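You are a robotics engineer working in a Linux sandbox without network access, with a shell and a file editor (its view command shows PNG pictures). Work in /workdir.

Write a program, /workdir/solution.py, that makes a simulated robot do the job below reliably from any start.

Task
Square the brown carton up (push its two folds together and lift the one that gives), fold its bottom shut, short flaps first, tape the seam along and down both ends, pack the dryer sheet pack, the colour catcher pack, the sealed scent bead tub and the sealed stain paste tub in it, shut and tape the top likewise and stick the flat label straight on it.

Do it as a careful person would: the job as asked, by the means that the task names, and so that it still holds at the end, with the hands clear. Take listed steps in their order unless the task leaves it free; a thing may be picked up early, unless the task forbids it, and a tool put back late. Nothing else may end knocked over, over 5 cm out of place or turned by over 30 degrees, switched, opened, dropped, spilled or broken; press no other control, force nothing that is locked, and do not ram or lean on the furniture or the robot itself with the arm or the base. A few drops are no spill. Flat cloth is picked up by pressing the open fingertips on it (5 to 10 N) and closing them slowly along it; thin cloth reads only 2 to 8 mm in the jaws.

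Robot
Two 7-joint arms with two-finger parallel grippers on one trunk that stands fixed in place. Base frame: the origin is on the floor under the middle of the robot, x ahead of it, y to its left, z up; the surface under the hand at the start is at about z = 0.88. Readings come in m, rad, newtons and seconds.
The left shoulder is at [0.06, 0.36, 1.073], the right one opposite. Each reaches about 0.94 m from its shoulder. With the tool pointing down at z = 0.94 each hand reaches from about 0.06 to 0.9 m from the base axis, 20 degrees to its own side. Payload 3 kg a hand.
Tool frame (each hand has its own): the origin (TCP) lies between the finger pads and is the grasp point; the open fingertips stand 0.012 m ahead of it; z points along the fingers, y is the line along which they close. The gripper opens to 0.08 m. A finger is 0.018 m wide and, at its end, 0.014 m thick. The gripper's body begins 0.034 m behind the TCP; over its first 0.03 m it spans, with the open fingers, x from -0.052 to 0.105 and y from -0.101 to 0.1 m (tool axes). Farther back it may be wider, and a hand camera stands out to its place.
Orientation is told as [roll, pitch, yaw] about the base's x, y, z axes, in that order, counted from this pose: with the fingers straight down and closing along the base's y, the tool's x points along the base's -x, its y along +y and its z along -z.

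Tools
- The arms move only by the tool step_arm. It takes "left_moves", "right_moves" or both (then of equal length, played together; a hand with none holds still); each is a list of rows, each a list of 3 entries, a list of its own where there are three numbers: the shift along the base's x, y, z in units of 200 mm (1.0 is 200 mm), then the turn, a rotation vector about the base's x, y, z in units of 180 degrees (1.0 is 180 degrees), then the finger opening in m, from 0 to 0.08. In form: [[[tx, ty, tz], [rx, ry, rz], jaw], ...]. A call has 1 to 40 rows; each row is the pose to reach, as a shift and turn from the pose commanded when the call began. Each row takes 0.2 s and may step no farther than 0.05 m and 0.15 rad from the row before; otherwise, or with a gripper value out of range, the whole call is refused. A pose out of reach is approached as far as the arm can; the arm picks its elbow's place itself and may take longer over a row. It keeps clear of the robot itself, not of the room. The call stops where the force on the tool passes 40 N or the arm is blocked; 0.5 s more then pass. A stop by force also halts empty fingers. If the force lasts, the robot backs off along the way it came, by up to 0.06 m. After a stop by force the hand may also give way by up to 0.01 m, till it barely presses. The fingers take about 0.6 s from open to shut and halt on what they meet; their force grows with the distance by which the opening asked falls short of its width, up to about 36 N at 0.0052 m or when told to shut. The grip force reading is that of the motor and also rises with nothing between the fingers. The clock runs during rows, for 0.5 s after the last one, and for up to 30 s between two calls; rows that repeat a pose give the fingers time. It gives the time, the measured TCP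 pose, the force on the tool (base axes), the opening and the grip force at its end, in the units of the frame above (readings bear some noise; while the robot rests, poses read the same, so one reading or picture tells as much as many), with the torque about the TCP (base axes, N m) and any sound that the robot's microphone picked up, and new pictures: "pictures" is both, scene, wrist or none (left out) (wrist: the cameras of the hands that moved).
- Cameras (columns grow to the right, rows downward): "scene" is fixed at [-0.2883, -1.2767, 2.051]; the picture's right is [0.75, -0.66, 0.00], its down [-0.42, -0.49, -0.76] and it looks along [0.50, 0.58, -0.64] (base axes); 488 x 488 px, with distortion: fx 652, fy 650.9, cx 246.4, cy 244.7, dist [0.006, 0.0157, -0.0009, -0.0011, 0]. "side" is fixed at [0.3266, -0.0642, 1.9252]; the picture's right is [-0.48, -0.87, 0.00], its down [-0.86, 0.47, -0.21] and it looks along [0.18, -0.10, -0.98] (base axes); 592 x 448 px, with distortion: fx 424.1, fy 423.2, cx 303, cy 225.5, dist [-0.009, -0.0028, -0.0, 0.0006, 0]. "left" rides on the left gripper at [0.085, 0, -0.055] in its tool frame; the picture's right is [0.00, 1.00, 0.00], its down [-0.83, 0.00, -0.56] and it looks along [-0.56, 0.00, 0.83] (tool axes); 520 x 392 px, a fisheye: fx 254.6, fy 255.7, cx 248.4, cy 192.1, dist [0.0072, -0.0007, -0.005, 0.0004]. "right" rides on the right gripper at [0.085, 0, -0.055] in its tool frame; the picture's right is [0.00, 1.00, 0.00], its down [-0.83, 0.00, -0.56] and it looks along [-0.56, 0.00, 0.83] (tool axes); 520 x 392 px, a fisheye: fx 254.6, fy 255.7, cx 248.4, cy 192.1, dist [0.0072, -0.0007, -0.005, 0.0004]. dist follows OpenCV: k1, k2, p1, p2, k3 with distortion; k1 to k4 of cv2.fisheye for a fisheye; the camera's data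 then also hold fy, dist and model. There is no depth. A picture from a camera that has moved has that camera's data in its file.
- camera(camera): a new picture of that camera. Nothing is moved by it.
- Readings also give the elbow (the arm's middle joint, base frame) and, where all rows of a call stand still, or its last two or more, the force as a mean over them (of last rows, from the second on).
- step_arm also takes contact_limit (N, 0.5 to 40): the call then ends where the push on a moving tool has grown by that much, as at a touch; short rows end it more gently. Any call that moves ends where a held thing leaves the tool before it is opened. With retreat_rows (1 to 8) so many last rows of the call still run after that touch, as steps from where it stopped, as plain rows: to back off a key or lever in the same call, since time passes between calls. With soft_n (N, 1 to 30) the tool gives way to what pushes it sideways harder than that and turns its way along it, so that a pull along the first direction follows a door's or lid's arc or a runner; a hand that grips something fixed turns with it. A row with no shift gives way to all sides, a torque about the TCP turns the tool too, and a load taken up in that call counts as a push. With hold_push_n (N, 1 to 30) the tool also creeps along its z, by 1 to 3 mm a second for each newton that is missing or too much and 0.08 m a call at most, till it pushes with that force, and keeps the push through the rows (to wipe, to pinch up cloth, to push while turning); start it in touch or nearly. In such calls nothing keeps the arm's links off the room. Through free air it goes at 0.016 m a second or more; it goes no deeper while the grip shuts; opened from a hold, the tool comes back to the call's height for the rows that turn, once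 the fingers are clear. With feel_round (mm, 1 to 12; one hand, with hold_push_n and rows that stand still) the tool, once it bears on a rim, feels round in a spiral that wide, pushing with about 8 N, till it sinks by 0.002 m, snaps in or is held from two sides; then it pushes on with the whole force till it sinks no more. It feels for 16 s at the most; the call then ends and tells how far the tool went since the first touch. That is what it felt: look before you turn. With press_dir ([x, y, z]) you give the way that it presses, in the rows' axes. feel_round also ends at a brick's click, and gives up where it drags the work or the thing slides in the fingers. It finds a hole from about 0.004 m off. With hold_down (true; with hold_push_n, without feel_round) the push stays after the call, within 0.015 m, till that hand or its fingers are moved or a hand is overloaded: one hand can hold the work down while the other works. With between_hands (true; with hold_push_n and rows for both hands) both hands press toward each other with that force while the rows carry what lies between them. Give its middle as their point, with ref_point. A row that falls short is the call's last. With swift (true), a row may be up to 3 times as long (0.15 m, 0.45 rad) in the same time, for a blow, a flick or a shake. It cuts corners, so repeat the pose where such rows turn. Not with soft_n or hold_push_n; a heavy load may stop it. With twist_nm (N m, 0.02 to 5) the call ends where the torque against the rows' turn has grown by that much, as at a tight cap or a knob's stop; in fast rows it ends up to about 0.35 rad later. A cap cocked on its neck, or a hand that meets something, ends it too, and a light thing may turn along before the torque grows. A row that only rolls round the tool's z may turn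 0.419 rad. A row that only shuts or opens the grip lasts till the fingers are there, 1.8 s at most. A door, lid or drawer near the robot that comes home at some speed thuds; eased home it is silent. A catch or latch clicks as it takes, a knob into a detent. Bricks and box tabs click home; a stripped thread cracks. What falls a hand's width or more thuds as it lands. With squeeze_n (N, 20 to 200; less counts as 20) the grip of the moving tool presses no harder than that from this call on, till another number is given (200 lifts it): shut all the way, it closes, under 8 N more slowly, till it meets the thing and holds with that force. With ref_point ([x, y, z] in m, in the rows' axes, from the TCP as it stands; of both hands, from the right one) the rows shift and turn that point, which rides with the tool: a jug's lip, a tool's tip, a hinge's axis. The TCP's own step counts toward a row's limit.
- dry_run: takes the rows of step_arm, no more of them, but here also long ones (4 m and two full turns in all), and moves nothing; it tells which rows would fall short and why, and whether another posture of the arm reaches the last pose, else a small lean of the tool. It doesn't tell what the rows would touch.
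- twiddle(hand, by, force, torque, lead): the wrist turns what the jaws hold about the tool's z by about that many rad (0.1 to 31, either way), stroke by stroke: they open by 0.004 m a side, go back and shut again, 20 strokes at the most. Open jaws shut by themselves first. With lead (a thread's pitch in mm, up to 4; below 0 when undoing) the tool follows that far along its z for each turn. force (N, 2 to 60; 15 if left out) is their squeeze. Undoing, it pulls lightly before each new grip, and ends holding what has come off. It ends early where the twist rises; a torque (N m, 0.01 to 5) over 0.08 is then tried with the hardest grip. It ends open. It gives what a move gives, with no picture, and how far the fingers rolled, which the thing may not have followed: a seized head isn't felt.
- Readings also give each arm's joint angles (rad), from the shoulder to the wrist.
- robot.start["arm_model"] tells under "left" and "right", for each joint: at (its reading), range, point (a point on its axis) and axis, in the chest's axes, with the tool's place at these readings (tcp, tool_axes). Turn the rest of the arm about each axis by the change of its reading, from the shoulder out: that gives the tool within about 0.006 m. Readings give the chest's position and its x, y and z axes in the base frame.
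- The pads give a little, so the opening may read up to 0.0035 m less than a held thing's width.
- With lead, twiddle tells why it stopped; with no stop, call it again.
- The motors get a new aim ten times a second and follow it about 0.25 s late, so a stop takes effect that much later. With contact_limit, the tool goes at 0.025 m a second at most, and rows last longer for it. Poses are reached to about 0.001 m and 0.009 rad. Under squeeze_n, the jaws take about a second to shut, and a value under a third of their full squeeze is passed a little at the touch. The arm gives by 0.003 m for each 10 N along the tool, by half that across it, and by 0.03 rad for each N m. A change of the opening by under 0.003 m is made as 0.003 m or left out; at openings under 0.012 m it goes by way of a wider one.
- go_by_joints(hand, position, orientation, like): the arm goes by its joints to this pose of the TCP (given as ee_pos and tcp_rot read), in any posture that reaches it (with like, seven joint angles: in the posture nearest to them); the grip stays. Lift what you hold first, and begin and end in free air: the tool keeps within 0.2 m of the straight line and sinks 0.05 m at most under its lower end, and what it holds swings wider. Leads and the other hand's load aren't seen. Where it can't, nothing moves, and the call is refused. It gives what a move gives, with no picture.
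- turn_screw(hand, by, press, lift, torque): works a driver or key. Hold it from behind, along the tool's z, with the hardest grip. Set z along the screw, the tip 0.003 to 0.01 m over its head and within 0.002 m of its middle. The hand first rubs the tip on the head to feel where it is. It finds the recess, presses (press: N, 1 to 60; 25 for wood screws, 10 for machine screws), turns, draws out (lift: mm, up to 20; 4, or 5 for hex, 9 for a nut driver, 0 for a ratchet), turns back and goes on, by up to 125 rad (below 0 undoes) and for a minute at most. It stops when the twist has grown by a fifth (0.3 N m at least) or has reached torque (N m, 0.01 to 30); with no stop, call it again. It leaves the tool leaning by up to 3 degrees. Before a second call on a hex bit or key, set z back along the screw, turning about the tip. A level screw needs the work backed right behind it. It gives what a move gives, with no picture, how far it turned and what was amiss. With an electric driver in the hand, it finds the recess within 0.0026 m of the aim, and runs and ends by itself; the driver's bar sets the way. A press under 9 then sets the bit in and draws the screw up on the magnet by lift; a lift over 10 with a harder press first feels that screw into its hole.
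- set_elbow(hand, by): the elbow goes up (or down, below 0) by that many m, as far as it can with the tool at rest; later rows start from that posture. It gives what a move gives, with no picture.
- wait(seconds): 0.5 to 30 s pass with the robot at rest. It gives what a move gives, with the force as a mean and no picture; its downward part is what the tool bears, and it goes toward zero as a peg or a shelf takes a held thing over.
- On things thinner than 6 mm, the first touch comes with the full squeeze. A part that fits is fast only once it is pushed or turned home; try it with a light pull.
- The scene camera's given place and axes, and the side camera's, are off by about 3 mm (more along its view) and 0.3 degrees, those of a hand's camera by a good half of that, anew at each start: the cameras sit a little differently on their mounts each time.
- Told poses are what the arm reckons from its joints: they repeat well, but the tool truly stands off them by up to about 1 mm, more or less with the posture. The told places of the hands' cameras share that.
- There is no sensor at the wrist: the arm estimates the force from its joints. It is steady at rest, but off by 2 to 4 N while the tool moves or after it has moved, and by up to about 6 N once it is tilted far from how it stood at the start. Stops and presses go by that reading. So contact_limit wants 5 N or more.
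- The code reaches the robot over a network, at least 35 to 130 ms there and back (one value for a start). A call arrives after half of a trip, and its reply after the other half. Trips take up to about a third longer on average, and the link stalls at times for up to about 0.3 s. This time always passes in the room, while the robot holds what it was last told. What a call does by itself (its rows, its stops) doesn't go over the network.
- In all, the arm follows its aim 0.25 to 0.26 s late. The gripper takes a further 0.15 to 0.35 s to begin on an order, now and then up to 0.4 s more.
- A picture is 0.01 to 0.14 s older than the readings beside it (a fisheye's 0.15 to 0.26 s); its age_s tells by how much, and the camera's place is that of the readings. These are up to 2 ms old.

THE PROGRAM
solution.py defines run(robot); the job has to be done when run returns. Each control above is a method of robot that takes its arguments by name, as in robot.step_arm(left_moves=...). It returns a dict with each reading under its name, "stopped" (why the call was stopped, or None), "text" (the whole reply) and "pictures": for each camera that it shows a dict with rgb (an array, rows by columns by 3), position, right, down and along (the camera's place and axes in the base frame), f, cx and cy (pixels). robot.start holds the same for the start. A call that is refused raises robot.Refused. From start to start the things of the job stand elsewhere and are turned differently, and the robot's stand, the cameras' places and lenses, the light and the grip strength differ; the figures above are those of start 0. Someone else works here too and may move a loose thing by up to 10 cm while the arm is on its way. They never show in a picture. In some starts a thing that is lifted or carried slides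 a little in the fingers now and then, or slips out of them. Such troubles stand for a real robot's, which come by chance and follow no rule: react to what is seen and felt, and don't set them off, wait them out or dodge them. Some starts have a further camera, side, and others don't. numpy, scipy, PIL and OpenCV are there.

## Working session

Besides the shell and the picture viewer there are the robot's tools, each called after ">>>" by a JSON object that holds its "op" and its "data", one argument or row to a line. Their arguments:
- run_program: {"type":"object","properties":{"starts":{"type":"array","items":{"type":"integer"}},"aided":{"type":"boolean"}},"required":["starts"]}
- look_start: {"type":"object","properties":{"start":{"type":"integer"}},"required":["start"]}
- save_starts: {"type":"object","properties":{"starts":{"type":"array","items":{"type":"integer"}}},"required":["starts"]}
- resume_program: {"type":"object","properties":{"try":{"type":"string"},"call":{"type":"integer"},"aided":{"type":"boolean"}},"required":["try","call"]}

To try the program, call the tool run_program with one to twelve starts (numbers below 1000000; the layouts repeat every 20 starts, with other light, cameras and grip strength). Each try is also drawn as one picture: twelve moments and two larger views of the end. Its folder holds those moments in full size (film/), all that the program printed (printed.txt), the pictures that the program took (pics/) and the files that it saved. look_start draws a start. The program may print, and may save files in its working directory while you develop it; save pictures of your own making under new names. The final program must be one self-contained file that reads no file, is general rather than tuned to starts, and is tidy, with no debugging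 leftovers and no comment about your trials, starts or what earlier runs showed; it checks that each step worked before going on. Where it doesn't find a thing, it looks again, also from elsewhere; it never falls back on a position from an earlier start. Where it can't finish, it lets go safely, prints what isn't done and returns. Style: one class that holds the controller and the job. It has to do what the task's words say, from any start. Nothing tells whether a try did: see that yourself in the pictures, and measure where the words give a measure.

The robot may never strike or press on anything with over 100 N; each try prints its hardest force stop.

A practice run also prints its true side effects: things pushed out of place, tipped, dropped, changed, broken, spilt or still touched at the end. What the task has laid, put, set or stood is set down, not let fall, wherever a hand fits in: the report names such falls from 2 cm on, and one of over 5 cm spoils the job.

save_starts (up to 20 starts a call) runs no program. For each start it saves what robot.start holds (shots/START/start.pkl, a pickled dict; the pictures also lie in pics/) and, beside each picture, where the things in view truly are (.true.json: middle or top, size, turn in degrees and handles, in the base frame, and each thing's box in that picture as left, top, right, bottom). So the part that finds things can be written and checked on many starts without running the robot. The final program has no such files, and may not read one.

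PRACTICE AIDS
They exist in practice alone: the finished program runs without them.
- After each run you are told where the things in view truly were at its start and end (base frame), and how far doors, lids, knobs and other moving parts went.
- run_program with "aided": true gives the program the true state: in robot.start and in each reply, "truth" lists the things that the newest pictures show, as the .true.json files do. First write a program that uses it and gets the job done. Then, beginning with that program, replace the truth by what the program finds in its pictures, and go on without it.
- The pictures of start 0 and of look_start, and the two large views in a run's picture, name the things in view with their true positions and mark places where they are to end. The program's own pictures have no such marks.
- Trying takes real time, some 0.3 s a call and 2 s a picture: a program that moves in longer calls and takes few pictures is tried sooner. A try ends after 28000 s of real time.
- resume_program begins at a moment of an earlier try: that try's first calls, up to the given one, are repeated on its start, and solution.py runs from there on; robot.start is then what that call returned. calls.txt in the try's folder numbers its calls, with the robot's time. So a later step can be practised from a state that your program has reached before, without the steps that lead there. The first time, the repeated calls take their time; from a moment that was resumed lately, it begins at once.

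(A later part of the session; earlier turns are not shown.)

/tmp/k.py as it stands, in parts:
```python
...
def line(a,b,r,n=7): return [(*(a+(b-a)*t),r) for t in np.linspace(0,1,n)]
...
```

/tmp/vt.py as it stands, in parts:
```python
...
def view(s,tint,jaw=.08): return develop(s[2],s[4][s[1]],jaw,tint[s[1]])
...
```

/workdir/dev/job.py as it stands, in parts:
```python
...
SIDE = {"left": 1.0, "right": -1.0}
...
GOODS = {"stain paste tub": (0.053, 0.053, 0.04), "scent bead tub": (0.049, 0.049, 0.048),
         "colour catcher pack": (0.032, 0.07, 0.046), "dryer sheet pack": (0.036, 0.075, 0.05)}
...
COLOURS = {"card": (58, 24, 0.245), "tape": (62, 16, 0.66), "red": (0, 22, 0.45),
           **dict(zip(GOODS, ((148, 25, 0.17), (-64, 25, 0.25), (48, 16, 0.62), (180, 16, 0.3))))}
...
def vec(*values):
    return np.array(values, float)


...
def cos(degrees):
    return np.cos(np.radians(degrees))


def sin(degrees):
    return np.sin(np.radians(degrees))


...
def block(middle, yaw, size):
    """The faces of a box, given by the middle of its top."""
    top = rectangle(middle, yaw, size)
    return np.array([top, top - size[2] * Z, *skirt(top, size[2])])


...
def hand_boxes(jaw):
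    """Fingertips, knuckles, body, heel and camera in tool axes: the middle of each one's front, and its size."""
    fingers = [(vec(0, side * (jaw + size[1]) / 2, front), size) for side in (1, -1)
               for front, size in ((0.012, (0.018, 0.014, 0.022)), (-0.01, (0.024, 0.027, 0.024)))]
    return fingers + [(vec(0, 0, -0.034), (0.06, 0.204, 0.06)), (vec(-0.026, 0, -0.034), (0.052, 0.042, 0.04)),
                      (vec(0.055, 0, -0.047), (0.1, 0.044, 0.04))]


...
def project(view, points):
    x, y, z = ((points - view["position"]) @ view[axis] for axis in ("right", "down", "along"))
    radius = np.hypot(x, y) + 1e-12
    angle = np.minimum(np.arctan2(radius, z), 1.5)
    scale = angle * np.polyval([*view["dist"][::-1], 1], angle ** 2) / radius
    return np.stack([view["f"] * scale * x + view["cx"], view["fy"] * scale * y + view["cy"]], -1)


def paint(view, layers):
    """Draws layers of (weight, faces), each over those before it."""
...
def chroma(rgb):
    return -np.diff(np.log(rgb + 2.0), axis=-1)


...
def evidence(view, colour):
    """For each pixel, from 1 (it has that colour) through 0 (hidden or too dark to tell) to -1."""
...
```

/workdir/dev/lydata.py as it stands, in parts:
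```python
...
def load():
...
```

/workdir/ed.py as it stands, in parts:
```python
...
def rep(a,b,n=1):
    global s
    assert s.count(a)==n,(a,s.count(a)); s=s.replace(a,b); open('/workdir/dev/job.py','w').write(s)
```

```bash
cd /workdir && sed -n 760,1100p dev/job.py; cat mk.py; cat ed.py; cat fv.py
```

```text
        self.go(right=(p + 0.04 * Z,), speed=0.04)
        self.go(right=(p + 0.25 * Z,))

    def present_end(self, yaw):
        """Turns the end that is to be taped toward the right hand's reach."""
        self.slide(self.spot + vec(np.clip(0.53 - self.spot[0], 0.0, 0.03), 0.015, 0), yaw)

    def press_roller(self, along):
        """Lowers the roller from just over the lid until it presses on it. Returns its height."""
        hanging = self.now["right_wrist_force"][2]
        for up in np.arange(0.011, 0, -0.001):
            self.go(right=self.gun_pose(along, up, -10), speed=0.02)
            if self.now["right_wrist_force"][2] - hanging > 9:
                return up
        raise RuntimeError("the roller does not meet the lid")

    def tape_end(self, covered):
        """Rolls tape up the far end wall and along the seam to past its middle; it is then to reach `covered`."""
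        self.find_carton("ajar", "shut")
        self.take_gun()
        self.go(left=self.hold_pose(0.08))
        self.go(left=self.hold_pose(0.006), speed=0.05)
        self.go(left=self.hold_pose(-0.01), speed=0.015)
        if not self.sight_carton(("shut",), ("left",)):
            raise RuntimeError("the flaps do not lie shut")
        beside = self.gun_pose(-0.17, 0.02, -5)
        halfway = (beside[0] + self.aim["right"][0]) / 2 + 0.03 * Z, turn(Z, 55) @ tool(X - Z, Y + Z / 2)
        self.way_back.insert(0, halfway)
        self.go(right=[halfway, beside])
        for along in (-0.113, -0.109, -0.105):
            self.go(right=self.gun_pose(-0.135, -0.056, -35))
            self.go(right=[self.gun_pose(along, up, -35) for up in (-0.056, -0.002)], speed=0.03)
            if "rip" in self.now["text"]:
                break
            self.go(right=self.gun_pose(-0.135, -0.002, -35))
        else:
            raise RuntimeError("the tape does not take on the wall")
        corner = (-0.119, 0.004, -35), (-0.116, 0.012, -35), (-0.108, 0.015, -30), (-0.097, 0.015, -10)
        self.go(right=[self.gun_pose(*at) for at in corner], speed=0.03)
        up = self.press_roller(-0.097)
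        self.go(right=self.gun_pose(-0.045, up, -10), speed=0.03)
        self.go(left=[self.hold_pose(0.04), self.rest_pose("left")])
        self.go(right=self.gun_pose(0.035, up, -10), speed=0.05)
        self.go(right=[self.gun_pose(0.02, 0.13, -5), self.gun_pose(-0.17, 0.06, -5)], speed=0.15)
        self.put_back("right")
        self.stand_back()
        self.find_carton("shut")
        seam = np.array([self.on_lid(0, along, 0) for along in np.arange(-0.095, covered, 0.005)])
        taped = np.zeros(len(seam), bool)
        for view in self.look(BOTH):
            pixels = project(view, seam[None]).astype(np.float32)
            taped |= cv2.remap(evidence(view, "tape"), pixels, None, cv2.INTER_LINEAR)[0] > 0
        if taped.mean() < 0.93:
            raise RuntimeError("the tape has gaps")

    # ---- packing

    def in_carton(self, x, y):
        return np.all(np.abs((vec(x, y, 0) - self.centre) @ turn(Z, self.yaw))[:2] < (WIDTH / 2, LENGTH / 2))

    def floor(self, x, y):
        label, axes = self.frame("label", *self.places["label"])
        on_board = np.all(np.abs((vec(x, y, 0) - label) @ axes + 0.075 * X)[:2] < vec(*BOARD) / 2)
        return TABLE + 2 * CARD if self.in_carton(x, y) else BOARD_TOP if on_board else TABLE

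    def obstacles(self, name, give=0):
        """The top faces of what stands round one of the goods, with the spread flaps pressed down by `give`."""
        if name not in GOODS:
            return []
        (label, axes), yaw = self.frame("label", *self.places["label"]), self.places["label"][2]
        return [rectangle(label, yaw, LABEL), rectangle(label + 0.026 * axes[:, 0], yaw, FEEDER),
                *(self.centre + carton_faces(0, self.below, self.flaps - vec(0, give, 0, give))[-4:] @ turn(Z, self.yaw).T),
                *(face for other in GOODS if other != name and other in self.places
                  for face in self.layers(other, *self.places[other])[-1][1])]

    def unpacked(self):
        return [name for name in GOODS if name not in self.places or not self.in_carton(*self.places[name][:2])]

    def choose_grasp(self, name, hand):
        """The plainest grasp that has room, its yaw, and its use: to "pack" the thing or to "shift" or "drag" it."""
        (width, length, height), inward = self.size(name), -SIDE[hand]
        if self.lying[name]:
            options = [(((0.032 - height) * Z, turn(Z, yaw) @ DOWN, held), yaw, "pack")
                       for yaw, held in ((90 * inward, width), (0, length)) if held < 0.06]
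            options += [((vec(x, 0, 0.012), DOWN, 0.008), 0, "drag") for x in (0, -0.008, -0.016)]
        elif width == length:
            options = [((-0.008 * Z, turn(Z, yaw) @ DOWN, width), yaw, "pack")
                       for yaw in inward * vec(60, 45, 75, 30, 90, 15, 105, 0, 120, -15, -30)]
        else:
            across = turn(Z, 90 * inward) @ DOWN
            options = [((vec(0, y, 0.045 - height), across, width), 90 * inward, "shift" if y else "pack")
                       for y in (0, 0.014, -0.014, 0.026, -0.026)]
            options += [((vec(x, 0, -0.005), turn(Y, -lean) @ DOWN, length), 0, "shift")
                        for x, lean in ((0, 0), (0, 20), (-0.005, 20), (-0.01, 20))]
        origin, axes = self.frame(name, *self.places[name])
        points = np.vstack([face.mean(0) + scale * (outlines([face])[0] - face.mean(0))
                            for face in self.obstacles(name, give=14) for scale in (1, 0.75, 0.5, 0.25)])

        def room(option):
            offset, R, held = option[0]
            local = ((points - origin) @ axes - offset) @ R
            gaps = [np.column_stack([np.abs(local - front)[:, :2] - vec(*size[:2]) / 2, local[:, 2] - front[2]])
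                    for front, size in hand_boxes(min(0.08, held + 0.022))]
            return min(0.003, np.linalg.norm(np.maximum(gaps, 0), axis=2).min())

        best = max(options, key=room)
        if room(best) == 0:
            raise RuntimeError(f"there is no room for the fingers at the {name}")
        return best

    def shift(self, hand, name, grasp, home):
        """Carries the held thing just over the board to its home, where there is room round it."""
        (offset, R, width), (origin, axes) = grasp, self.frame(name, *home)
        p, free = self.aim[hand][0], origin + axes @ offset
        self.move(hand, (vec(*p[:2], free[2] + 0.005),), (free + 0.005 * Z, axes @ R), (free + 0.001 * Z,), speed=0.03)
        self.release(hand, width + 0.022)
        self.places[name] = home
        self.move(hand, (free - 0.04 * axes @ R[:, 2],), (vec(*free[:2], CARRY_LEVEL),))

    def set_in(self, hand, name, grasp, yaw):
        """Carries the held thing to the carton and sets it down in its slot."""
        (across, along), is_tub = SLOTS[name], name.endswith("tub")
        p, width = self.aim[hand][0], self.now[hand + "_gripper_width"] + 0.001
        goal = self.centre + turn(Z, self.yaw) @ vec(across, along + np.sign(along) * (width - GOODS[name][0]) / 2, 0)
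        goal[2] = TABLE + max(2 * CARD + self.size(name)[2] + grasp[0][2] + 0.004, 0.05)
        final = self.yaw - 180 * SIDE[hand] * is_tub
        leaning = turn(Z, self.yaw) @ turn(X, 8 * np.sign(along)) @ turn(Y, 5 * is_tub) @ turn(Z, 180 * is_tub) @ DOWN
        inward = turn(Z, self.yaw) @ vec(-0.01 * np.sign(across), 0, 0)
        above = vec(*goal[:2], CARRY_LEVEL) + inward, turn(Z, final) @ DOWN
        between = vec(*(p + goal)[:2] / 2, CARRY_LEVEL), turn(Z, (self.places[name][2] + yaw + final) / 2) @ DOWN
        self.move(hand, (p + 0.04 * Z,), speed=0.04)
        self.move(hand, (vec(*p[:2], CARRY_LEVEL),), between, above)
        self.way_back.insert(0, between)
        self.move(hand, (goal + inward + 0.08 * Z, leaning), (goal + 0.055 * Z,), speed=0.08)
        self.move(hand, (goal,), hold=1, contact_limit=12)
        if self.measured(hand)[0][2] > goal[2] + 0.01:
            raise RuntimeError(f"the {name} does not go down into the carton")
        self.release(hand, width + 0.012)
        self.places[name] = vec(*goal[:2], self.yaw + 90)
        self.move(hand, (goal + 0.03 * Z,), above, squeeze_n=200)
        self.find_goods(name, hand, reach=0.04)
        self.move(hand, (between[0] + 0.05 * Z, between[1], 0.08))

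    def pack_one(self, name, home):
        """Packs one of the goods or, if it can only be held askew, brings it out into the open."""
        if name not in self.unpacked():
            return
        self.find_carton("spread")
        slot = self.centre + turn(Z, self.yaw) @ vec(*SLOTS[name], 0)
        hand, other = sorted(BOTH, key=lambda hand: max(np.hypot(p[0] - 0.06, p[1] - 0.36 * SIDE[hand])
                                                       for p in (self.places[name], slot)))
        aside = vec(0.4, self.spot[1] + (0.72 if other == "left" else -0.3), TABLE + 0.32)
        self.go(**{other: (aside, DOWN), hand: (None, DOWN)})
        for level in (TABLE + 0.22, TABLE + 0.165):
            self.move(hand, (vec(*self.places[name][:2], level), turn(Z, -60 * SIDE[hand]) @ DOWN))
            for neighbour in self.unpacked():
                if neighbour != name:
                    self.sight(neighbour, self.look([hand], self.obstacles(neighbour)))
            self.find_goods(name, hand)
        grasp, yaw, use = self.choose_grasp(name, hand)
        if use == "drag":
            (origin, axes), off_centre = self.frame(name, *self.places[name]), grasp[0][0]
            clear = vec(self.places["label"][0] - 0.195 + off_centre, home[1])
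            self.drag(hand, origin + off_centre * axes[:, 0], axes @ DOWN, clear, 0.03)
        else:
            self.pick(hand, name, grasp, (0.13,) if self.lying[name] else (0.11, 0.045, 0.024), squeeze=20)
            if use == "shift":
                self.shift(hand, name, grasp, home)
            else:
                self.set_in(hand, name, grasp, yaw)
        self.go(*((vec(*p[:2], TABLE + 0.28), DOWN) for p, _ in self.aim.values()))
        self.stand_back()

    def pack(self):
        """Packs the goods one by one; what cannot be packed at once has another turn after the others."""
        self.find_carton("spread")
        self.go(left=(self.spot + vec(-0.01, 0.34, 0.26), turn(Y, 5) @ DOWN))
        for name in self.unpacked():
            self.places.setdefault(name, self.places["label"] - 0.14 * X)
            self.find_goods(name, "left", reach=0.16)
        self.stand_back()
        homes = dict(self.places)
        for name in 4 * list(GOODS):
            self.attempt(lambda: self.pack_one(name, homes[name]))
        self.relax()
        self.find_carton("spread")
        for name in GOODS:
            self.find_goods(name, *BOTH, reach=0.04)
        if self.unpacked():
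            raise RuntimeError(f"the {self.unpacked()[0]} is not in the carton")

    # ---- labelling

    def take_label(self):
        """Pinches the label's free edge and peels it off the feeder. Returns the tool's axes in the label's frame."""
        R = turn(Y, 35) @ tool(X, Y)
        self.swing("left", self.spot + vec(0.04, 0.34, 0.24), R, (0.4, 0.1, 0.2, 2.3, -1.6, 0.55, 0.4))
        origin, axes = self.find("label", "left")
        p = origin + axes @ vec(0.004 - LABEL[0] / 2, 0, 0.013)
        self.go(left=[(p + vec(-0.05, 0, 0.03), axes @ R, 0.04), (p + vec(-0.03, 0, -0.004),)])
        self.go(left=(p - 0.004 * Z,), speed=0.03)
        self.go(left=[(p, None, 0.015), (p, None, 0.015), (p, None, 0.0)], hold=3, squeeze_n=200)
        self.go(left=(p + vec(-0.002, 0, 0.05),), speed=0.03)
        self.go(left=(p + 0.15 * Z,), speed=0.08)
        if not self.now["left_gripper_width"] and self.sight("label", self.look(["left"]), reach=0):
            raise RuntimeError("the label has stayed on the feeder")
        return R

    def stick_label(self):
        """Lays the label on one long flap, hanging end first, and presses it down from that end on."""
        def at(along, up):
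            return self.on_lid(LABEL_ACROSS, along, up)

        self.find_carton("shut")
        R = turn(Z, self.yaw - 90) @ self.take_label()
        presser = turn(Z, self.yaw) @ turn(X, 20) @ tool(-Z, -Y)
        self.go(right=[(None, turn(Z, 45) @ DOWN), (self.on_lid(-0.06, -0.11, 0.13), turn(Z, -15) @ presser)])
        self.go(left=[(at(0.025, 0.13), R), (at(0.025, 0.095),)], hold=3)
        self.go(left=[(at(0.025, 0.075),), (at(0.039, 0.055),), (at(0.047, 0.04),), (at(0.051, 0.025),)], speed=0.04)
        self.go(right=[(at(-0.075, 0.06), presser, 0.04), (at(-0.045, 0.03),)])
        self.go(right=(at(-0.045, 0.011),), speed=0.02, hold=3)
        self.go(left=(at(0.051, 0.027), R, 0.012), hold=3)
        self.go(left=[(at(0.061, 0.031),), (at(0.082, 0.036),)], speed=0.02)
        self.go(left=(at(0.2, 0.15),))
        for along in np.linspace(-0.026, 0.05, 5):
            self.go(right=[(self.aim["right"][0] + 0.011 * Z,), (at(along, 0.022),), (at(along, 0.011),)], speed=0.03, hold=3)
        self.go(right=[(self.aim["right"][0] + 0.05 * Z,), (at(-0.06, 0.16), presser, 0.08)])

    def check_label(self):
        def shape(across, along, yaw):
            return [(1, [rectangle(self.on_lid(across, along, 0), self.yaw + 90 + yaw, LABEL)])]

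        def sighted():
            (_, _, yaw), match = fit(self.look(["right"]), "not card", shape, [(LABEL_ACROSS, 0, 0)], (0.002, 0.002, 2))
            return match > GOOD_MATCH and abs(yaw) < 6

        self.seek("straight label", ["right"], sighted)

    # ---- the job

    def let_go(self):
        """Lifts the hands clear and puts back what one of them still carries."""
        if self.held and "left the tool" in self.now["text"]:
            hand, name = self.held.popitem()
            self.places[name] = vec(*self.aim[hand][0][:2], self.places[name][2])
        jaws = {hand: 0.0 if hand in self.held else self.now[hand + "_gripper_width"] + 0.016 for hand in BOTH}
        self.go(*((None, None, min(0.08, jaw)) for jaw in jaws.values()), hold=2)
        self.go(*((vec(*p[:2], max(p[2] + 0.02, TABLE + 0.22)),) for p, _ in self.aim.values()), speed=0.1)
        for hand in list(self.held):
            self.put_back(hand)

    def attempt(self, step):
        for _ in range(3):
            try:
                step()
                return True
            except (RuntimeError, self.robot.Refused) as trouble:
                print(f"Trouble: {trouble}.")
            try:
                self.let_go()
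                self.go(*((vec(*p[:2], max(p[2], TABLE + 0.34)), None, 0.08) for p, _ in self.aim.values()))
                self.relax()
            except (RuntimeError, self.robot.Refused) as trouble:
                print(f"The hands do not come clear: {trouble}.")
                break
        return False

    def steps(self):
        def taping(side):
            return [(f"turn one end of the {side} to the gun", lambda: self.present_end(42)),
                    (f"tape that end of the {side}", lambda: self.tape_end(covered=0.015)),
                    (f"turn the other end of the {side} to the gun", lambda: self.present_end(42 - 180)),
                    (f"tape the rest of the {side}", lambda: self.tape_end(covered=0.096))]

        return [("find the work place", self.survey),
                ("square the carton up", self.square_up),
                ("stand it bottom up", self.stand_up),
                ("fold its bottom shut", self.fold_flaps),
                *taping("bottom"),
                ("set it straight", lambda: self.slide(self.spot, 0)),
                ("turn it upright", self.turn_upright),
                ("spread its short flaps", self.spread_flaps),
                ("pack the goods", self.pack),
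                ("raise the short flaps", self.raise_flaps),
                ("fold its top shut", self.fold_flaps),
                *taping("top"),
                ("turn it for the label", lambda: self.slide(self.within_reach() + 0.015 * Y, 80)),
                ("stick the label on", self.stick_label),
                ("check the label", self.check_label)]

    def run(self):
        for hand in BOTH:
            self.calibrate(hand)
        steps = self.steps()
        while steps and self.attempt(steps[0][1]):
            steps.pop(0)
        print("Not done: " + "; ".join(text for text, _ in steps) + "." if steps else "Done.")


def run(robot):
    Packer(robot).run()
import sys,glob,pickle,textwrap,os,re
code=sys.argv[1]
if os.path.exists(code): code=open(code).read()
state=b''
if len(sys.argv)>2:
    d=sorted(glob.glob(f'runs/{sys.argv[2]}*'))[-1]
    state=pickle.dumps(pickle.load(open(d+'/states.pkl','rb'))[int(sys.argv[3])])
job=open('dev/job.py').read().split('\ndef run(robot):')[0]
open('solution.py','w').write(job+'\nSTATE = %r\nFIRST = %d\n'%(state,int(sys.argv[3]) if state else 0)+open('dev/harness.py').read()+'\n\ndef script(c):\n'+textwrap.indent(code,'    ')+'\n')
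compile(open('solution.py').read(),'solution.py','exec')
s=open('/workdir/dev/job.py').read()
def rep(a,b,n=1):
    global s
    assert s.count(a)==n,(a,s.count(a)); s=s.replace(a,b); open('/workdir/dev/job.py','w').write(s)
"""fv.py RUN "[fit idx]" [cols] [scale] : picture + evidence with the fitted outline"""
import sys,pickle,glob,os; sys.path[:0]=['/workdir/dev']
from job import *
run_=sys.argv[1]; d='runs/'+run_ if os.path.isdir('runs/'+run_) else sorted(glob.glob(f'runs/{run_}*'))[-1]
S=pickle.load(open(d+'/shots.pkl','rb')); F=pickle.load(open(d+'/fits.pkl','rb'))
cols=int(sys.argv[3]) if len(sys.argv)>3 else 4; scale=float(sys.argv[4]) if len(sys.argv)>4 else .75
ims=[]
for i in eval(sys.argv[2]):
    n,idx,extra,col,layers,best,match=F[i]
    for k,x in zip(idx,extra):
        v=dict(S[k][2],**x); im=np.ascontiguousarray(v['rgb'][:,:,::-1]); e=evidence(v,col)
        em=cv2.cvtColor((127+127*e).astype(np.uint8),cv2.COLOR_GRAY2BGR)
        c=paint(v,layers); edge=(c!=cv2.erode(c,np.ones((3,3))))
        im[edge]=(255,255,0); em[edge]=(0,0,255)
        cv2.putText(im,f'#{i} {S[k][0]} {S[k][1]} {match:.2f}',(3,16),0,0.55,(0,255,255),1)
        ims+=[im,em] if len(sys.argv)<=5 else [im]
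while len(ims)%cols: ims.append(0*ims[0])
cv2.imwrite('v/m.png',cv2.resize(np.vstack([np.hstack(ims[i:i+cols]) for i in range(0,len(ims),cols)]),None,fx=scale,fy=scale,interpolation=cv2.INTER_AREA))
```

```bash
cd /workdir && cat dev/harness.py; cat tsum.py; cat tv.py; python3 fv.py 084_start72 "[36,93,95]" 2 1.0
```

```text
import pickle, copy, traceback, time
LOG, FITS, SHOTS, STATES, TRUTH = [], [], [], {}, {}
np.set_printoptions(precision=4, suppress=True, linewidth=200)
TRACE = open("trace.txt", "w")
COUNT = [FIRST]


def trace(*a):
    print("[%d]" % COUNT[0], *a, file=TRACE, flush=True)


def where():
    f = [f for f in traceback.extract_stack() if hasattr(Packer, f.name) and f.name not in ("play", "go", "both", "move", "swing", "run", "attempt", "look", "seek", "sight", "sight_carton", "sight_lying", "find", "find_carton")]
    return "/".join("%s:%d" % (x.name, x.lineno) for x in f[-2:])


def keep(o):
    STATES[COUNT[0]] = copy.deepcopy({a: v for a, v in o.__dict__.items() if a not in ("robot", "now")})


plain_fit = fit


def fit(views, colour, shape, guesses, steps):
    t = time.process_time()
    best, match = plain_fit(views, colour, shape, guesses, steps)
    FITS.append((COUNT[0], list(range(len(SHOTS) - len(views), len(SHOTS))), [{k: v[k] for k in ("position", "cast", "clear") if k in v} for v in views], colour, shape(*best), best, match))
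    trace("FIT#%d" % (len(FITS) - 1), where(), colour, best, "match %.2f" % match, "%.1fs" % (time.process_time() - t))
    return best, match


class Spy:
    def __init__(self, robot, owner):
        self._r, self._o = robot, owner
        self.start, self.Refused = robot.start, robot.Refused

    def __getattr__(self, name):
        def call(**k):
            o = self._o
            keep(o)
            r = getattr(self._r, name)(**k)
            COUNT[0] += 1
            LOG.append((name, k, {a: v for a, v in r.items() if a not in ("pictures", "truth")}))
            extra = [l for l in r["text"].split("\n") if not l.startswith(("left_", "right_", "chest", "clock", "truth", "left joints", "right joints", "stops so far", "hardest press"))]
            if name == "camera":
                T = {t["name"]: t for t in r.get("truth", [])}
                TRUTH.update(T)
                SHOTS.append(("%d %s" % (COUNT[0], where().split("/")[0]), k["camera"], r["pictures"][k["camera"]], T, {h: o.measured(h) for h in SIDE}))
            else:
                trace(where(), "t=%.0f" % r["clock"], *["%s F%s w%.1f" % (h[0], np.round(r[h + "_wrist_force"]).astype(int).tolist(), 1000 * r[h + "_gripper_width"]) for h in SIDE if h + "_moves" in k or k.get("hand") == h or name == "wait"], " | ".join(extra)[:330])
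            return r
        return call


class Dev(Packer):
    tries = 3

    def __init__(self, robot):
        TRUTH.update({t["name"]: t for t in robot.start.get("truth", [])})
        Packer.__init__(self, Spy(robot, self))
        if STATE:
            self.__dict__.update(pickle.loads(STATE))

    def snap(self, cam="scene"):
        return self.robot.camera(camera=cam)

    def sight(self, name, views, reach=0.12):
        ok = Packer.sight(self, name, views, reach)
        t = [t for shot in SHOTS[-len(views):] for k, t in shot[3].items() if k.endswith({"flat carton": "brown carton", "label": "flat label"}.get(name, name))]
        if t and ok:
            t = t[0]
            c, yaw = vec(*t["centre"]), t["yaw"]
            if name == "flat carton":
                c, yaw = c + 0.0925 * turn(Z, yaw) @ X, yaw + 90
            if name == "tape gun":
                c = c - turn(Z, yaw) @ vec(0.0455, 0.0175, 0)
            if "pack" in name or name == "label":
                yaw += 90
            trace("   ERR", name, np.round(1000 * (self.places[name] - c)[:2], 1), "%.1f" % ((self.places[name][2] - yaw + 90) % 180 - 90), "tilt", t["tilt"], "z", t["centre"][2])
        return ok

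    def joints(self, form="%.0f"):
        return " ".join(("%s=" + form) % ("".join(w[0] if w != "bottom" else "B" for w in k.split()[2:]), t["now"]) for k, t in sorted(TRUTH.items()) if "now" in t and "carton " in k and abs(t["now"]) > 0.5)

    def note(self, tag="", cams=("scene",)):
        TRUTH.clear()
        for cam in cams:
            self.snap(cam)
        b = TRUTH.get("brown carton", {})
        trace("NOTE", tag, b.get("centre"), b.get("yaw"), b.get("tilt"), self.joints("%.1f"), "F", *[np.round(self.now[h + "_wrist_force"]).astype(int) for h in SIDE],
              "err", *[np.round(1000 * (self.measured(h)[0] - self.aim[h][0])).astype(int) for h in SIDE])

    def gun(self, tag=""):
        t = {t["name"]: t for t in self.snap("right").get("truth", [])}.get("red tape gun")
        p, R = self.measured("right")
        G = R @ self.GUN_HOLD.T
        trace("GUN", tag, t and np.round(1000 * (t["centre"] - p) @ G, 1), t and (t["yaw"], t["tilt"]), "F", np.round(vec(*self.now["right_wrist_force"]) @ turn(Z, self.yaw), 1), "T", np.round(vec(*self.now["right_torque"]) @ G, 2), TRUTH.get("brown carton", {}).get("centre"))

    def sight_carton(self, states, hands):
        TRUTH.clear()
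        ok = Packer.sight_carton(self, states, hands)
        b = TRUTH.get("brown carton")
        if b:
            c = vec(*b["centre"]) + turn(Z, b["yaw"]) @ Y * (WIDTH + CARD) / 2 * np.sign(b["centre"][2] - 0.97)
            trace("   ERR carton", ok, np.round(1000 * (self.centre - c), 1), "%.1f" % ((self.yaw - b["yaw"]) % 180 - 90), "tilt", b["tilt"], self.joints())
        return ok

    def sight_lying(self):
        TRUTH.clear()
        ok = Packer.sight_lying(self)
        b = TRUTH.get("brown carton")
        if b:
            trace("   ERR lying", ok, np.round(1000 * (self.centre - b["centre"])[:2], 1), "yaw", b["yaw"], self.joints())
        return ok

    def let_go(self):
        trace("LET GO", traceback.format_exc(limit=0).strip())
        self.snap()
        if self.tries == 1:
            raise SystemExit
        Packer.let_go(self)

    def part(self, first, last=99):
        if not self.cast:
            for hand in BOTH:
                self.calibrate(hand)
        for k, (text, step) in list(enumerate(self.steps()))[first:last + 1]:
            trace("STEP", k, text)
            keep(self)
            if not self.attempt(step):
                print("Not done:", k, text)
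                return
        print("Done.")


def run(robot):
    c = Dev(robot)
    try:
        script(c)
    except SystemExit:
        pass
    finally:
        keep(c)
        for name, what in (("shots", SHOTS), ("log", LOG), ("states", STATES), ("fits", FITS)):
            pickle.dump(what, open(name + ".pkl", "wb"))
import sys,re,glob,pickle,numpy as np
for d in sorted(glob.glob(f'runs/{sys.argv[1]}*')):
    print('==',d)
    T=open(d+'/trace.txt').read().split('\n')
    step=None; info={}
    for l in T:
        m=re.search(r'STEP (\d+)',l)
        if m: step=int(m.group(1)); info[step]=dict(F=0,h=[],m=1,x=[],n=l.split()[0]); continue
        if step is None: continue
        for f in re.findall(r'F\[([^\]]*)\]',l):
            v=np.linalg.norm(eval('['+f+']'))
            if v>info[step]['F']: info[step]['F']=v; info[step]['at']=l.split()[1].split(':')[-1]
        m=re.search(r'match ([-\d.]+)',l)
        if m: info[step]['m']=min(info[step]['m'],float(m.group(1)))
        m=re.search(r'heard[^|]*',l)
        if m: info[step]['h'].append(l.split()[1].split(':')[-1]+':'+''.join(w[0] for w in re.findall(r'rip|snap|thud|click|crack|\bknock',m.group(0))))
        if 'LET GO' in l or 'out of reach' in l or 'short' in l.split('t=')[-1] and 'STEP' not in l: info[step]['x'].append(l[:200])
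    print(' '.join('%d%s:F%.0f@%s,m%.2f%s'%(k,v['n'],v['F'],v.get('at'),v['m'],(' '+'.'.join(x.split(':')[1] for x in v['h'])) if v['h'] else '')+' |' for k,v in info.items()))
    for k,v in info.items():
        for x in v['x']: print('  ',k,x)
import sys,re,glob
d=sorted(glob.glob(f'runs/{sys.argv[1]}*'))[-1]; a,b=int(sys.argv[2]),int(sys.argv[3]); out=[]
for l in open(d+'/trace.txt'):
    n=int(l[1:l.index(']')])
    if not a<=n<=b: continue
    l=re.sub(r'\w+:\d+/','',l.rstrip()); l=re.sub(r' +',' ',l)
    F=[sum(x*x for x in eval('['+f+']'))**.5 for f in re.findall(r'F\[([^\]]*)\]',l)]
    if F and max(F)<9 and not re.search('stopped|reach|heard',l): continue
    if 'FIT' in l:
        if float(re.search(r'match (\S+)',l).group(1))<.35: continue
        l=re.sub(r' \[[^\]]*\] match (\S+) \S+',r' \1',l).replace('FIT','')
    if 'ERR' in l and out: out[-1]+=' '+l[l.index('[',2):]; continue
    out.append(l[:170])
print('\n'.join(re.sub(r' (paste tub|bead tub|catcher pack|sheet pack)','',l) for l in out if len(sys.argv)<5 or not re.search(sys.argv[4],l)))
```

View /workdir/v/m.png

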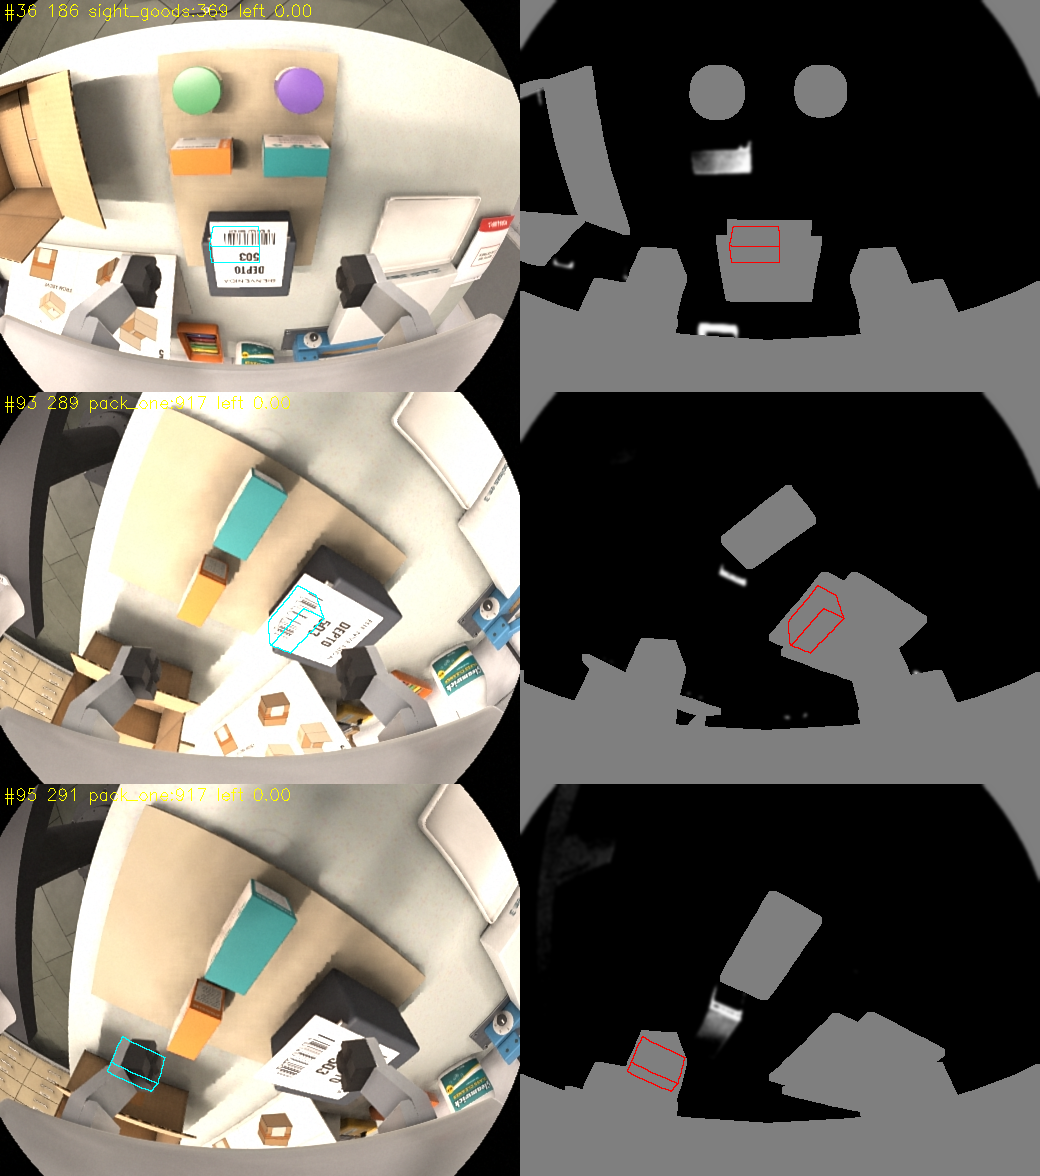

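```bash
cd /workdir && ls runs | wc -l && ls -d runs/*/shots.pkl | wc -l && cat > /tmp/col.py <<'EOF'
import sys,pickle,glob,os; sys.path[:0]=['/workdir/dev']
from job import *
np.set_printoptions(precision=2,suppress=True,linewidth=200)
rows=[]
for d in sorted(glob.glob('runs/*')):
    if not os.path.exists(d+'/fits.pkl') or not os.path.exists(d+'/states.pkl'): continue
    try:
        S=pickle.load(open(d+'/shots.pkl','rb')); ST=pickle.load(open(d+'/states.pkl','rb'))
    except Exception as e: continue
    st=ST[max(ST)]
    if not st.get('cast'): continue
    for k,s in enumerate(S):
        if s[1] not in SIDE or s[1] not in st['cast']: continue
        v=s[2]
        for name in GOODS:
            t=[t for kk,t in s[3].items() if kk.endswith(name)]
            if not t or t[0]['tilt']>5: continue
            t=t[0]; c=vec(*t['centre'])+GOODS[name][2]/2*Z
            if np.linalg.norm(c-v['position'])>0.42 or c[2]>0.96: continue
            p,R=s[4][s[1]]
            own=[block(m,0,sz) for j in (0.08,0.06) for m,sz in hand_boxes(j)[:-1]]
            hid=paint(v,[(1,p+np.vstack(own)@R.T)])
            u=project(v,c[None])[0].round().astype(int)
            if not(20<u[0]<500 and 10<u[1]<380) or hid[u[1]-6:u[1]+7,u[0]-6:u[0]+7].any(): continue
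            px=v['rgb'][u[1]-2:u[1]+3,u[0]-2:u[0]+3].reshape(-1,3).mean(0)
            rows.append((d,k,s[1],name,px,st['cast'][s[1]],c[2]-GOODS[name][2]))
pickle.dump(rows,open('/tmp/rows.pkl','wb'))
print(len(rows))
EOF
time python3 /tmp/col.py
```

```text
113
112
2422
real	0m12.299s
user	0m8.137s
sys	0m0.953s
```

```bash
cd /workdir && cat > /tmp/col2.py <<'EOF'
import sys,pickle,glob,os; sys.path[:0]=['/workdir/dev']
from job import *
rows=pickle.load(open('/tmp/rows.pkl','rb'))
im=np.full((900,900,3),255,np.uint8)
def P(t): return (int(450+t[0]*250),int(550-t[1]*250))
cv2.line(im,(450,0),(450,900),(200,200,200)); cv2.line(im,(0,550),(900,550),(200,200,200))
C={'stain paste tub':(0,160,0),'scent bead tub':(200,0,160),'colour catcher pack':(0,140,255),'dryer sheet pack':(180,180,0)}
for n,(h,s,l) in COLOURS.items():
    a=vec(cos(h),sin(h)); b=vec(-sin(h),cos(h)); t=sin(s)/cos(s)
    pts=[2*a+2*t*b,l*a+l*t*b,l*a-l*t*b,2*a-2*t*b]
    cv2.polylines(im,[np.array([P(p) for p in pts])],False,C.get(n,(120,120,120)))
for d,k,h,n,px,cast,z in rows:
    if z<0.89: continue
    t=chroma(px)-cast
    cv2.circle(im,P(t),2,C[n],-1)
    if px.max()>248: cv2.circle(im,P(t),4,(0,0,0),1)
cv2.imwrite('v/m.png',im)
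np.set_printoptions(precision=2,suppress=True)
for d,k,h,n,px,cast,z in rows:
    if '084_start72' in d and 'catcher' in n and z>.89: print(k,h,px,chroma(px)-cast,cast)
EOF
python3 /tmp/col2.py
```

```text
2 left [254.52 203.08  94.72] [0.17 0.66] [0.05 0.09]
3 left [221.28 110.08  45.  ] [0.64 0.78] [0.05 0.09]
5 left [223.64 111.68  45.88] [0.63 0.78] [0.05 0.09]
7 left [254.48 152.64  74.32] [0.46 0.62] [0.05 0.09]
9 left [254.52 145.8   70.56] [0.5  0.62] [0.05 0.09]
11 left [254.72 141.68  68.76] [0.53 0.62] [0.05 0.09]
13 left [250.16 130.16  62.28] [0.6  0.63] [0.05 0.09]
19 left [254.72 152.48  74.64] [0.46 0.61] [0.05 0.09]
21 left [254.72 142.24  69.  ] [0.53 0.62] [0.05 0.09]
27 left [254.32 138.96  67.08] [0.55 0.62] [0.05 0.09]
29 left [254.68 140.64  68.52] [0.54 0.62] [0.05 0.09]
31 left [254.76 143.32  69.88] [0.52 0.61] [0.05 0.09]
33 left [254.6  143.96  69.56] [0.51 0.62] [0.05 0.09]
35 left [254.8  170.36  77.4 ] [0.35 0.69] [0.05 0.09]
36 left [254.72 155.6   76.04] [0.44 0.61] [0.05 0.09]
38 right [227.28 114.76  45.08] [0.61 0.83] [0.06 0.08]
39 right [200.88  99.76  36.96] [0.63 0.88] [0.06 0.08]
40 right [202.36 100.32  37.36] [0.63 0.88] [0.06 0.08]
44 left [254.2  139.96  67.48] [0.54 0.63] [0.05 0.09]
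46 left [254.28 193.6   86.36] [0.22 0.71] [0.05 0.09]
47 left [254.4  196.16  85.4 ] [0.21 0.73] [0.05 0.09]
48 left [254.32 199.8   85.4 ] [0.19 0.75] [0.05 0.09]
49 left [254.48 186.56  79.56] [0.26 0.75] [0.05 0.09]
52 left [254.6  141.32  67.96] [0.53 0.63] [0.05 0.09]
54 right [214.92 107.36  41.04] [0.62 0.86] [0.06 0.08]
55 right [254.84 140.44  53.36] [0.53 0.87] [0.06 0.08]
56 right [253.48 145.52  56.84] [0.49 0.84] [0.06 0.08]
58 left [254.92 147.96  71.88] [0.49 0.62] [0.05 0.09]
60 right [254.76 138.56  53.24] [0.54 0.86] [0.06 0.08]
62 right [254.4  142.4   54.72] [0.51 0.86] [0.06 0.08]
63 right [253.12 145.84  57.84] [0.48 0.83] [0.06 0.08]
65 left [254.36 150.64  72.88] [0.47 0.62] [0.05 0.09]
67 right [242.48 123.4   46.92] [0.61 0.86] [0.06 0.08]
68 right [254.56 144.32  54.8 ] [0.5  0.87] [0.06 0.08]
69 right [182.16  89.88  33.88] [0.63 0.86] [0.06 0.08]
72 right [254.24 133.24  59.64] [0.58 0.71] [0.06 0.08]
73 left [254.68 211.56 106.56] [0.13 0.59] [0.05 0.09]
74 left [254.44 186.32  89.96] [0.26 0.63] [0.05 0.09]
75 left [254.68 202.8  105.08] [0.18 0.56] [0.05 0.09]
76 left [254.68 204.96 102.92] [0.16 0.59] [0.05 0.09]
78 left [254.56 145.28  71.04] [0.5  0.61] [0.05 0.09]
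80 left [254.28 205.36  95.6 ] [0.16 0.66] [0.05 0.09]
81 left [254.76 185.32  83.48] [0.26 0.7 ] [0.05 0.09]
82 left [254.08 194.68  92.2 ] [0.21 0.65] [0.05 0.09]
83 left [254.24 204.28  95.52] [0.17 0.66] [0.05 0.09]
85 left [254.68 166.24  65.56] [0.37 0.82] [0.05 0.09]
86 left [254.4  142.68  68.64] [0.52 0.63] [0.05 0.09]
88 right [214.76 108.28  43.4 ] [0.61 0.81] [0.06 0.08]
89 right [171.2   83.76  31.28] [0.64 0.87] [0.06 0.08]
90 right [195.2   97.56  38.4 ] [0.62 0.82] [0.06 0.08]
91 right [177.2   87.    33.08] [0.64 0.85] [0.06 0.08]
92 right [156.68  75.92  28.56] [0.65 0.86] [0.06 0.08]
```

View /workdir/v/m.png

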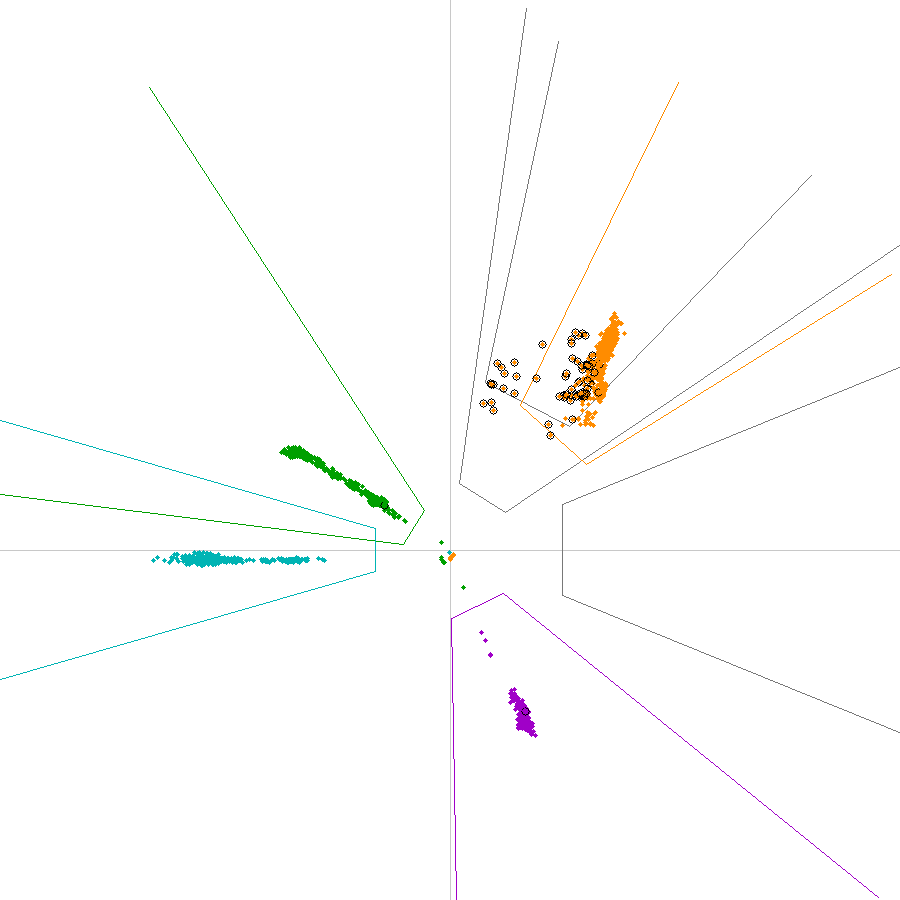

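```bash
cd /workdir && cat > /tmp/e.py <<'EOF'
from ed import rep
rep('''        tints = chroma(smooth) - view["cast"]
''','''        tints = chroma(smooth) - view["cast"]
        if 0 < hue < 90:
            burnt = smooth[..., 0] > 250    # overexposed red may be as strong as the hue needs
            tints[burnt, 0] = np.maximum(tints[burnt, 0], tints[burnt, 1] * cos(hue) / sin(hue))
''')
EOF
PYTHONPATH=. python3 /tmp/e.py
cat > /tmp/reg.py <<'EOF'
import sys,pickle,glob,os; sys.path[:0]=['/workdir/dev']
import job, job_083, numpy as np, cv2
from multiprocessing import Pool
def m(J,views,col,layers):
    inside,outside,band=[],[],np.ones((13,13),np.uint8)
    for v in views:
        seen=J.evidence(v,col); drawn=(J.paint(v,layers)==1).astype(np.uint8)
        inside.extend(seen[(drawn>cv2.erode(drawn,band))&(seen!=0)]); outside.extend(seen[(drawn<cv2.dilate(drawn,band))&(seen!=0)])
    i,o=(sum(p)/(len(p)+30) for p in (inside,outside)); return (i-o)/2 if i>.1 else 0
def one(d):
    cv2.setNumThreads(1)
    S=pickle.load(open(d+'/shots.pkl','rb')); F=pickle.load(open(d+'/fits.pkl','rb')); out=[]
    for i,(n,idx,extra,col,layers,best,match) in enumerate(F):
        if col not in('card','not card','colour catcher pack') or match<.2: continue
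        views=[dict(S[k][2],**x) for k,x in zip(idx,extra)]
        a,b=m(job_083,views,col,layers),m(job,views,col,layers)
        if abs(a-b)>0.02: out.append('#%d %s %.2f>%.2f'%(i,col[:6],a,b))
    return d,out
with Pool() as p:
    for d,o in p.map(one,[d for d in sorted(glob.glob('runs/0[6-8]*')) if os.path.exists(d+'/fits.pkl')]):
        if o: print(d,' '.join(o))
EOF
nproc; time python3 /tmp/reg.py
```

```text
2multiprocessing.pool.RemoteTraceback: 
"""
Traceback (most recent call last):
  File "/tmp/reg.py", line 16, in one
    a,b=m(job_083,views,col,layers),m(job,views,col,layers)
        ~^^^^^^^^^^^^^^^^^^^^^^^^^^
  File "/tmp/reg.py", line 7, in m
    seen=J.evidence(v,col); drawn=(J.paint(v,layers)==1).astype(np.uint8)
  File "/workdir/dev/job_083.py", line 179, in evidence
    return (cv2.GaussianBlur(seen, (0, 0), 1.5) * view["clear"]).astype(np.float32)
            ~~~~~~~~~~~~~~~~~~~~~~~~~~~~~~~~~~~~^~~~~~~~~~~~~~~
ValueError: operands could not be broadcast together with shapes (488,488) (392,520) 
"""

The above exception was the direct cause of the following exception:

Traceback (most recent call last):
  File "/tmp/reg.py", line 20, in <module>
    for d,o in p.map(one,[d for d in sorted(glob.glob('runs/0[6-8]*')) if os.path.exists(d+'/fits.pkl')]):
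               ~~~~~^^^^^^^^^^^^^^^^^^^^^^^^^^^^^^^^^^^^^^^^^^^^^^^^^^^^^^^^^^^^^^^^^^^^^^^^^^^^^^^^^^^^^
ValueError: operands could not be broadcast together with shapes (488,488) (392,520) 

real	1m0.225s
user	1m16.750s
sys	0m20.189s
```

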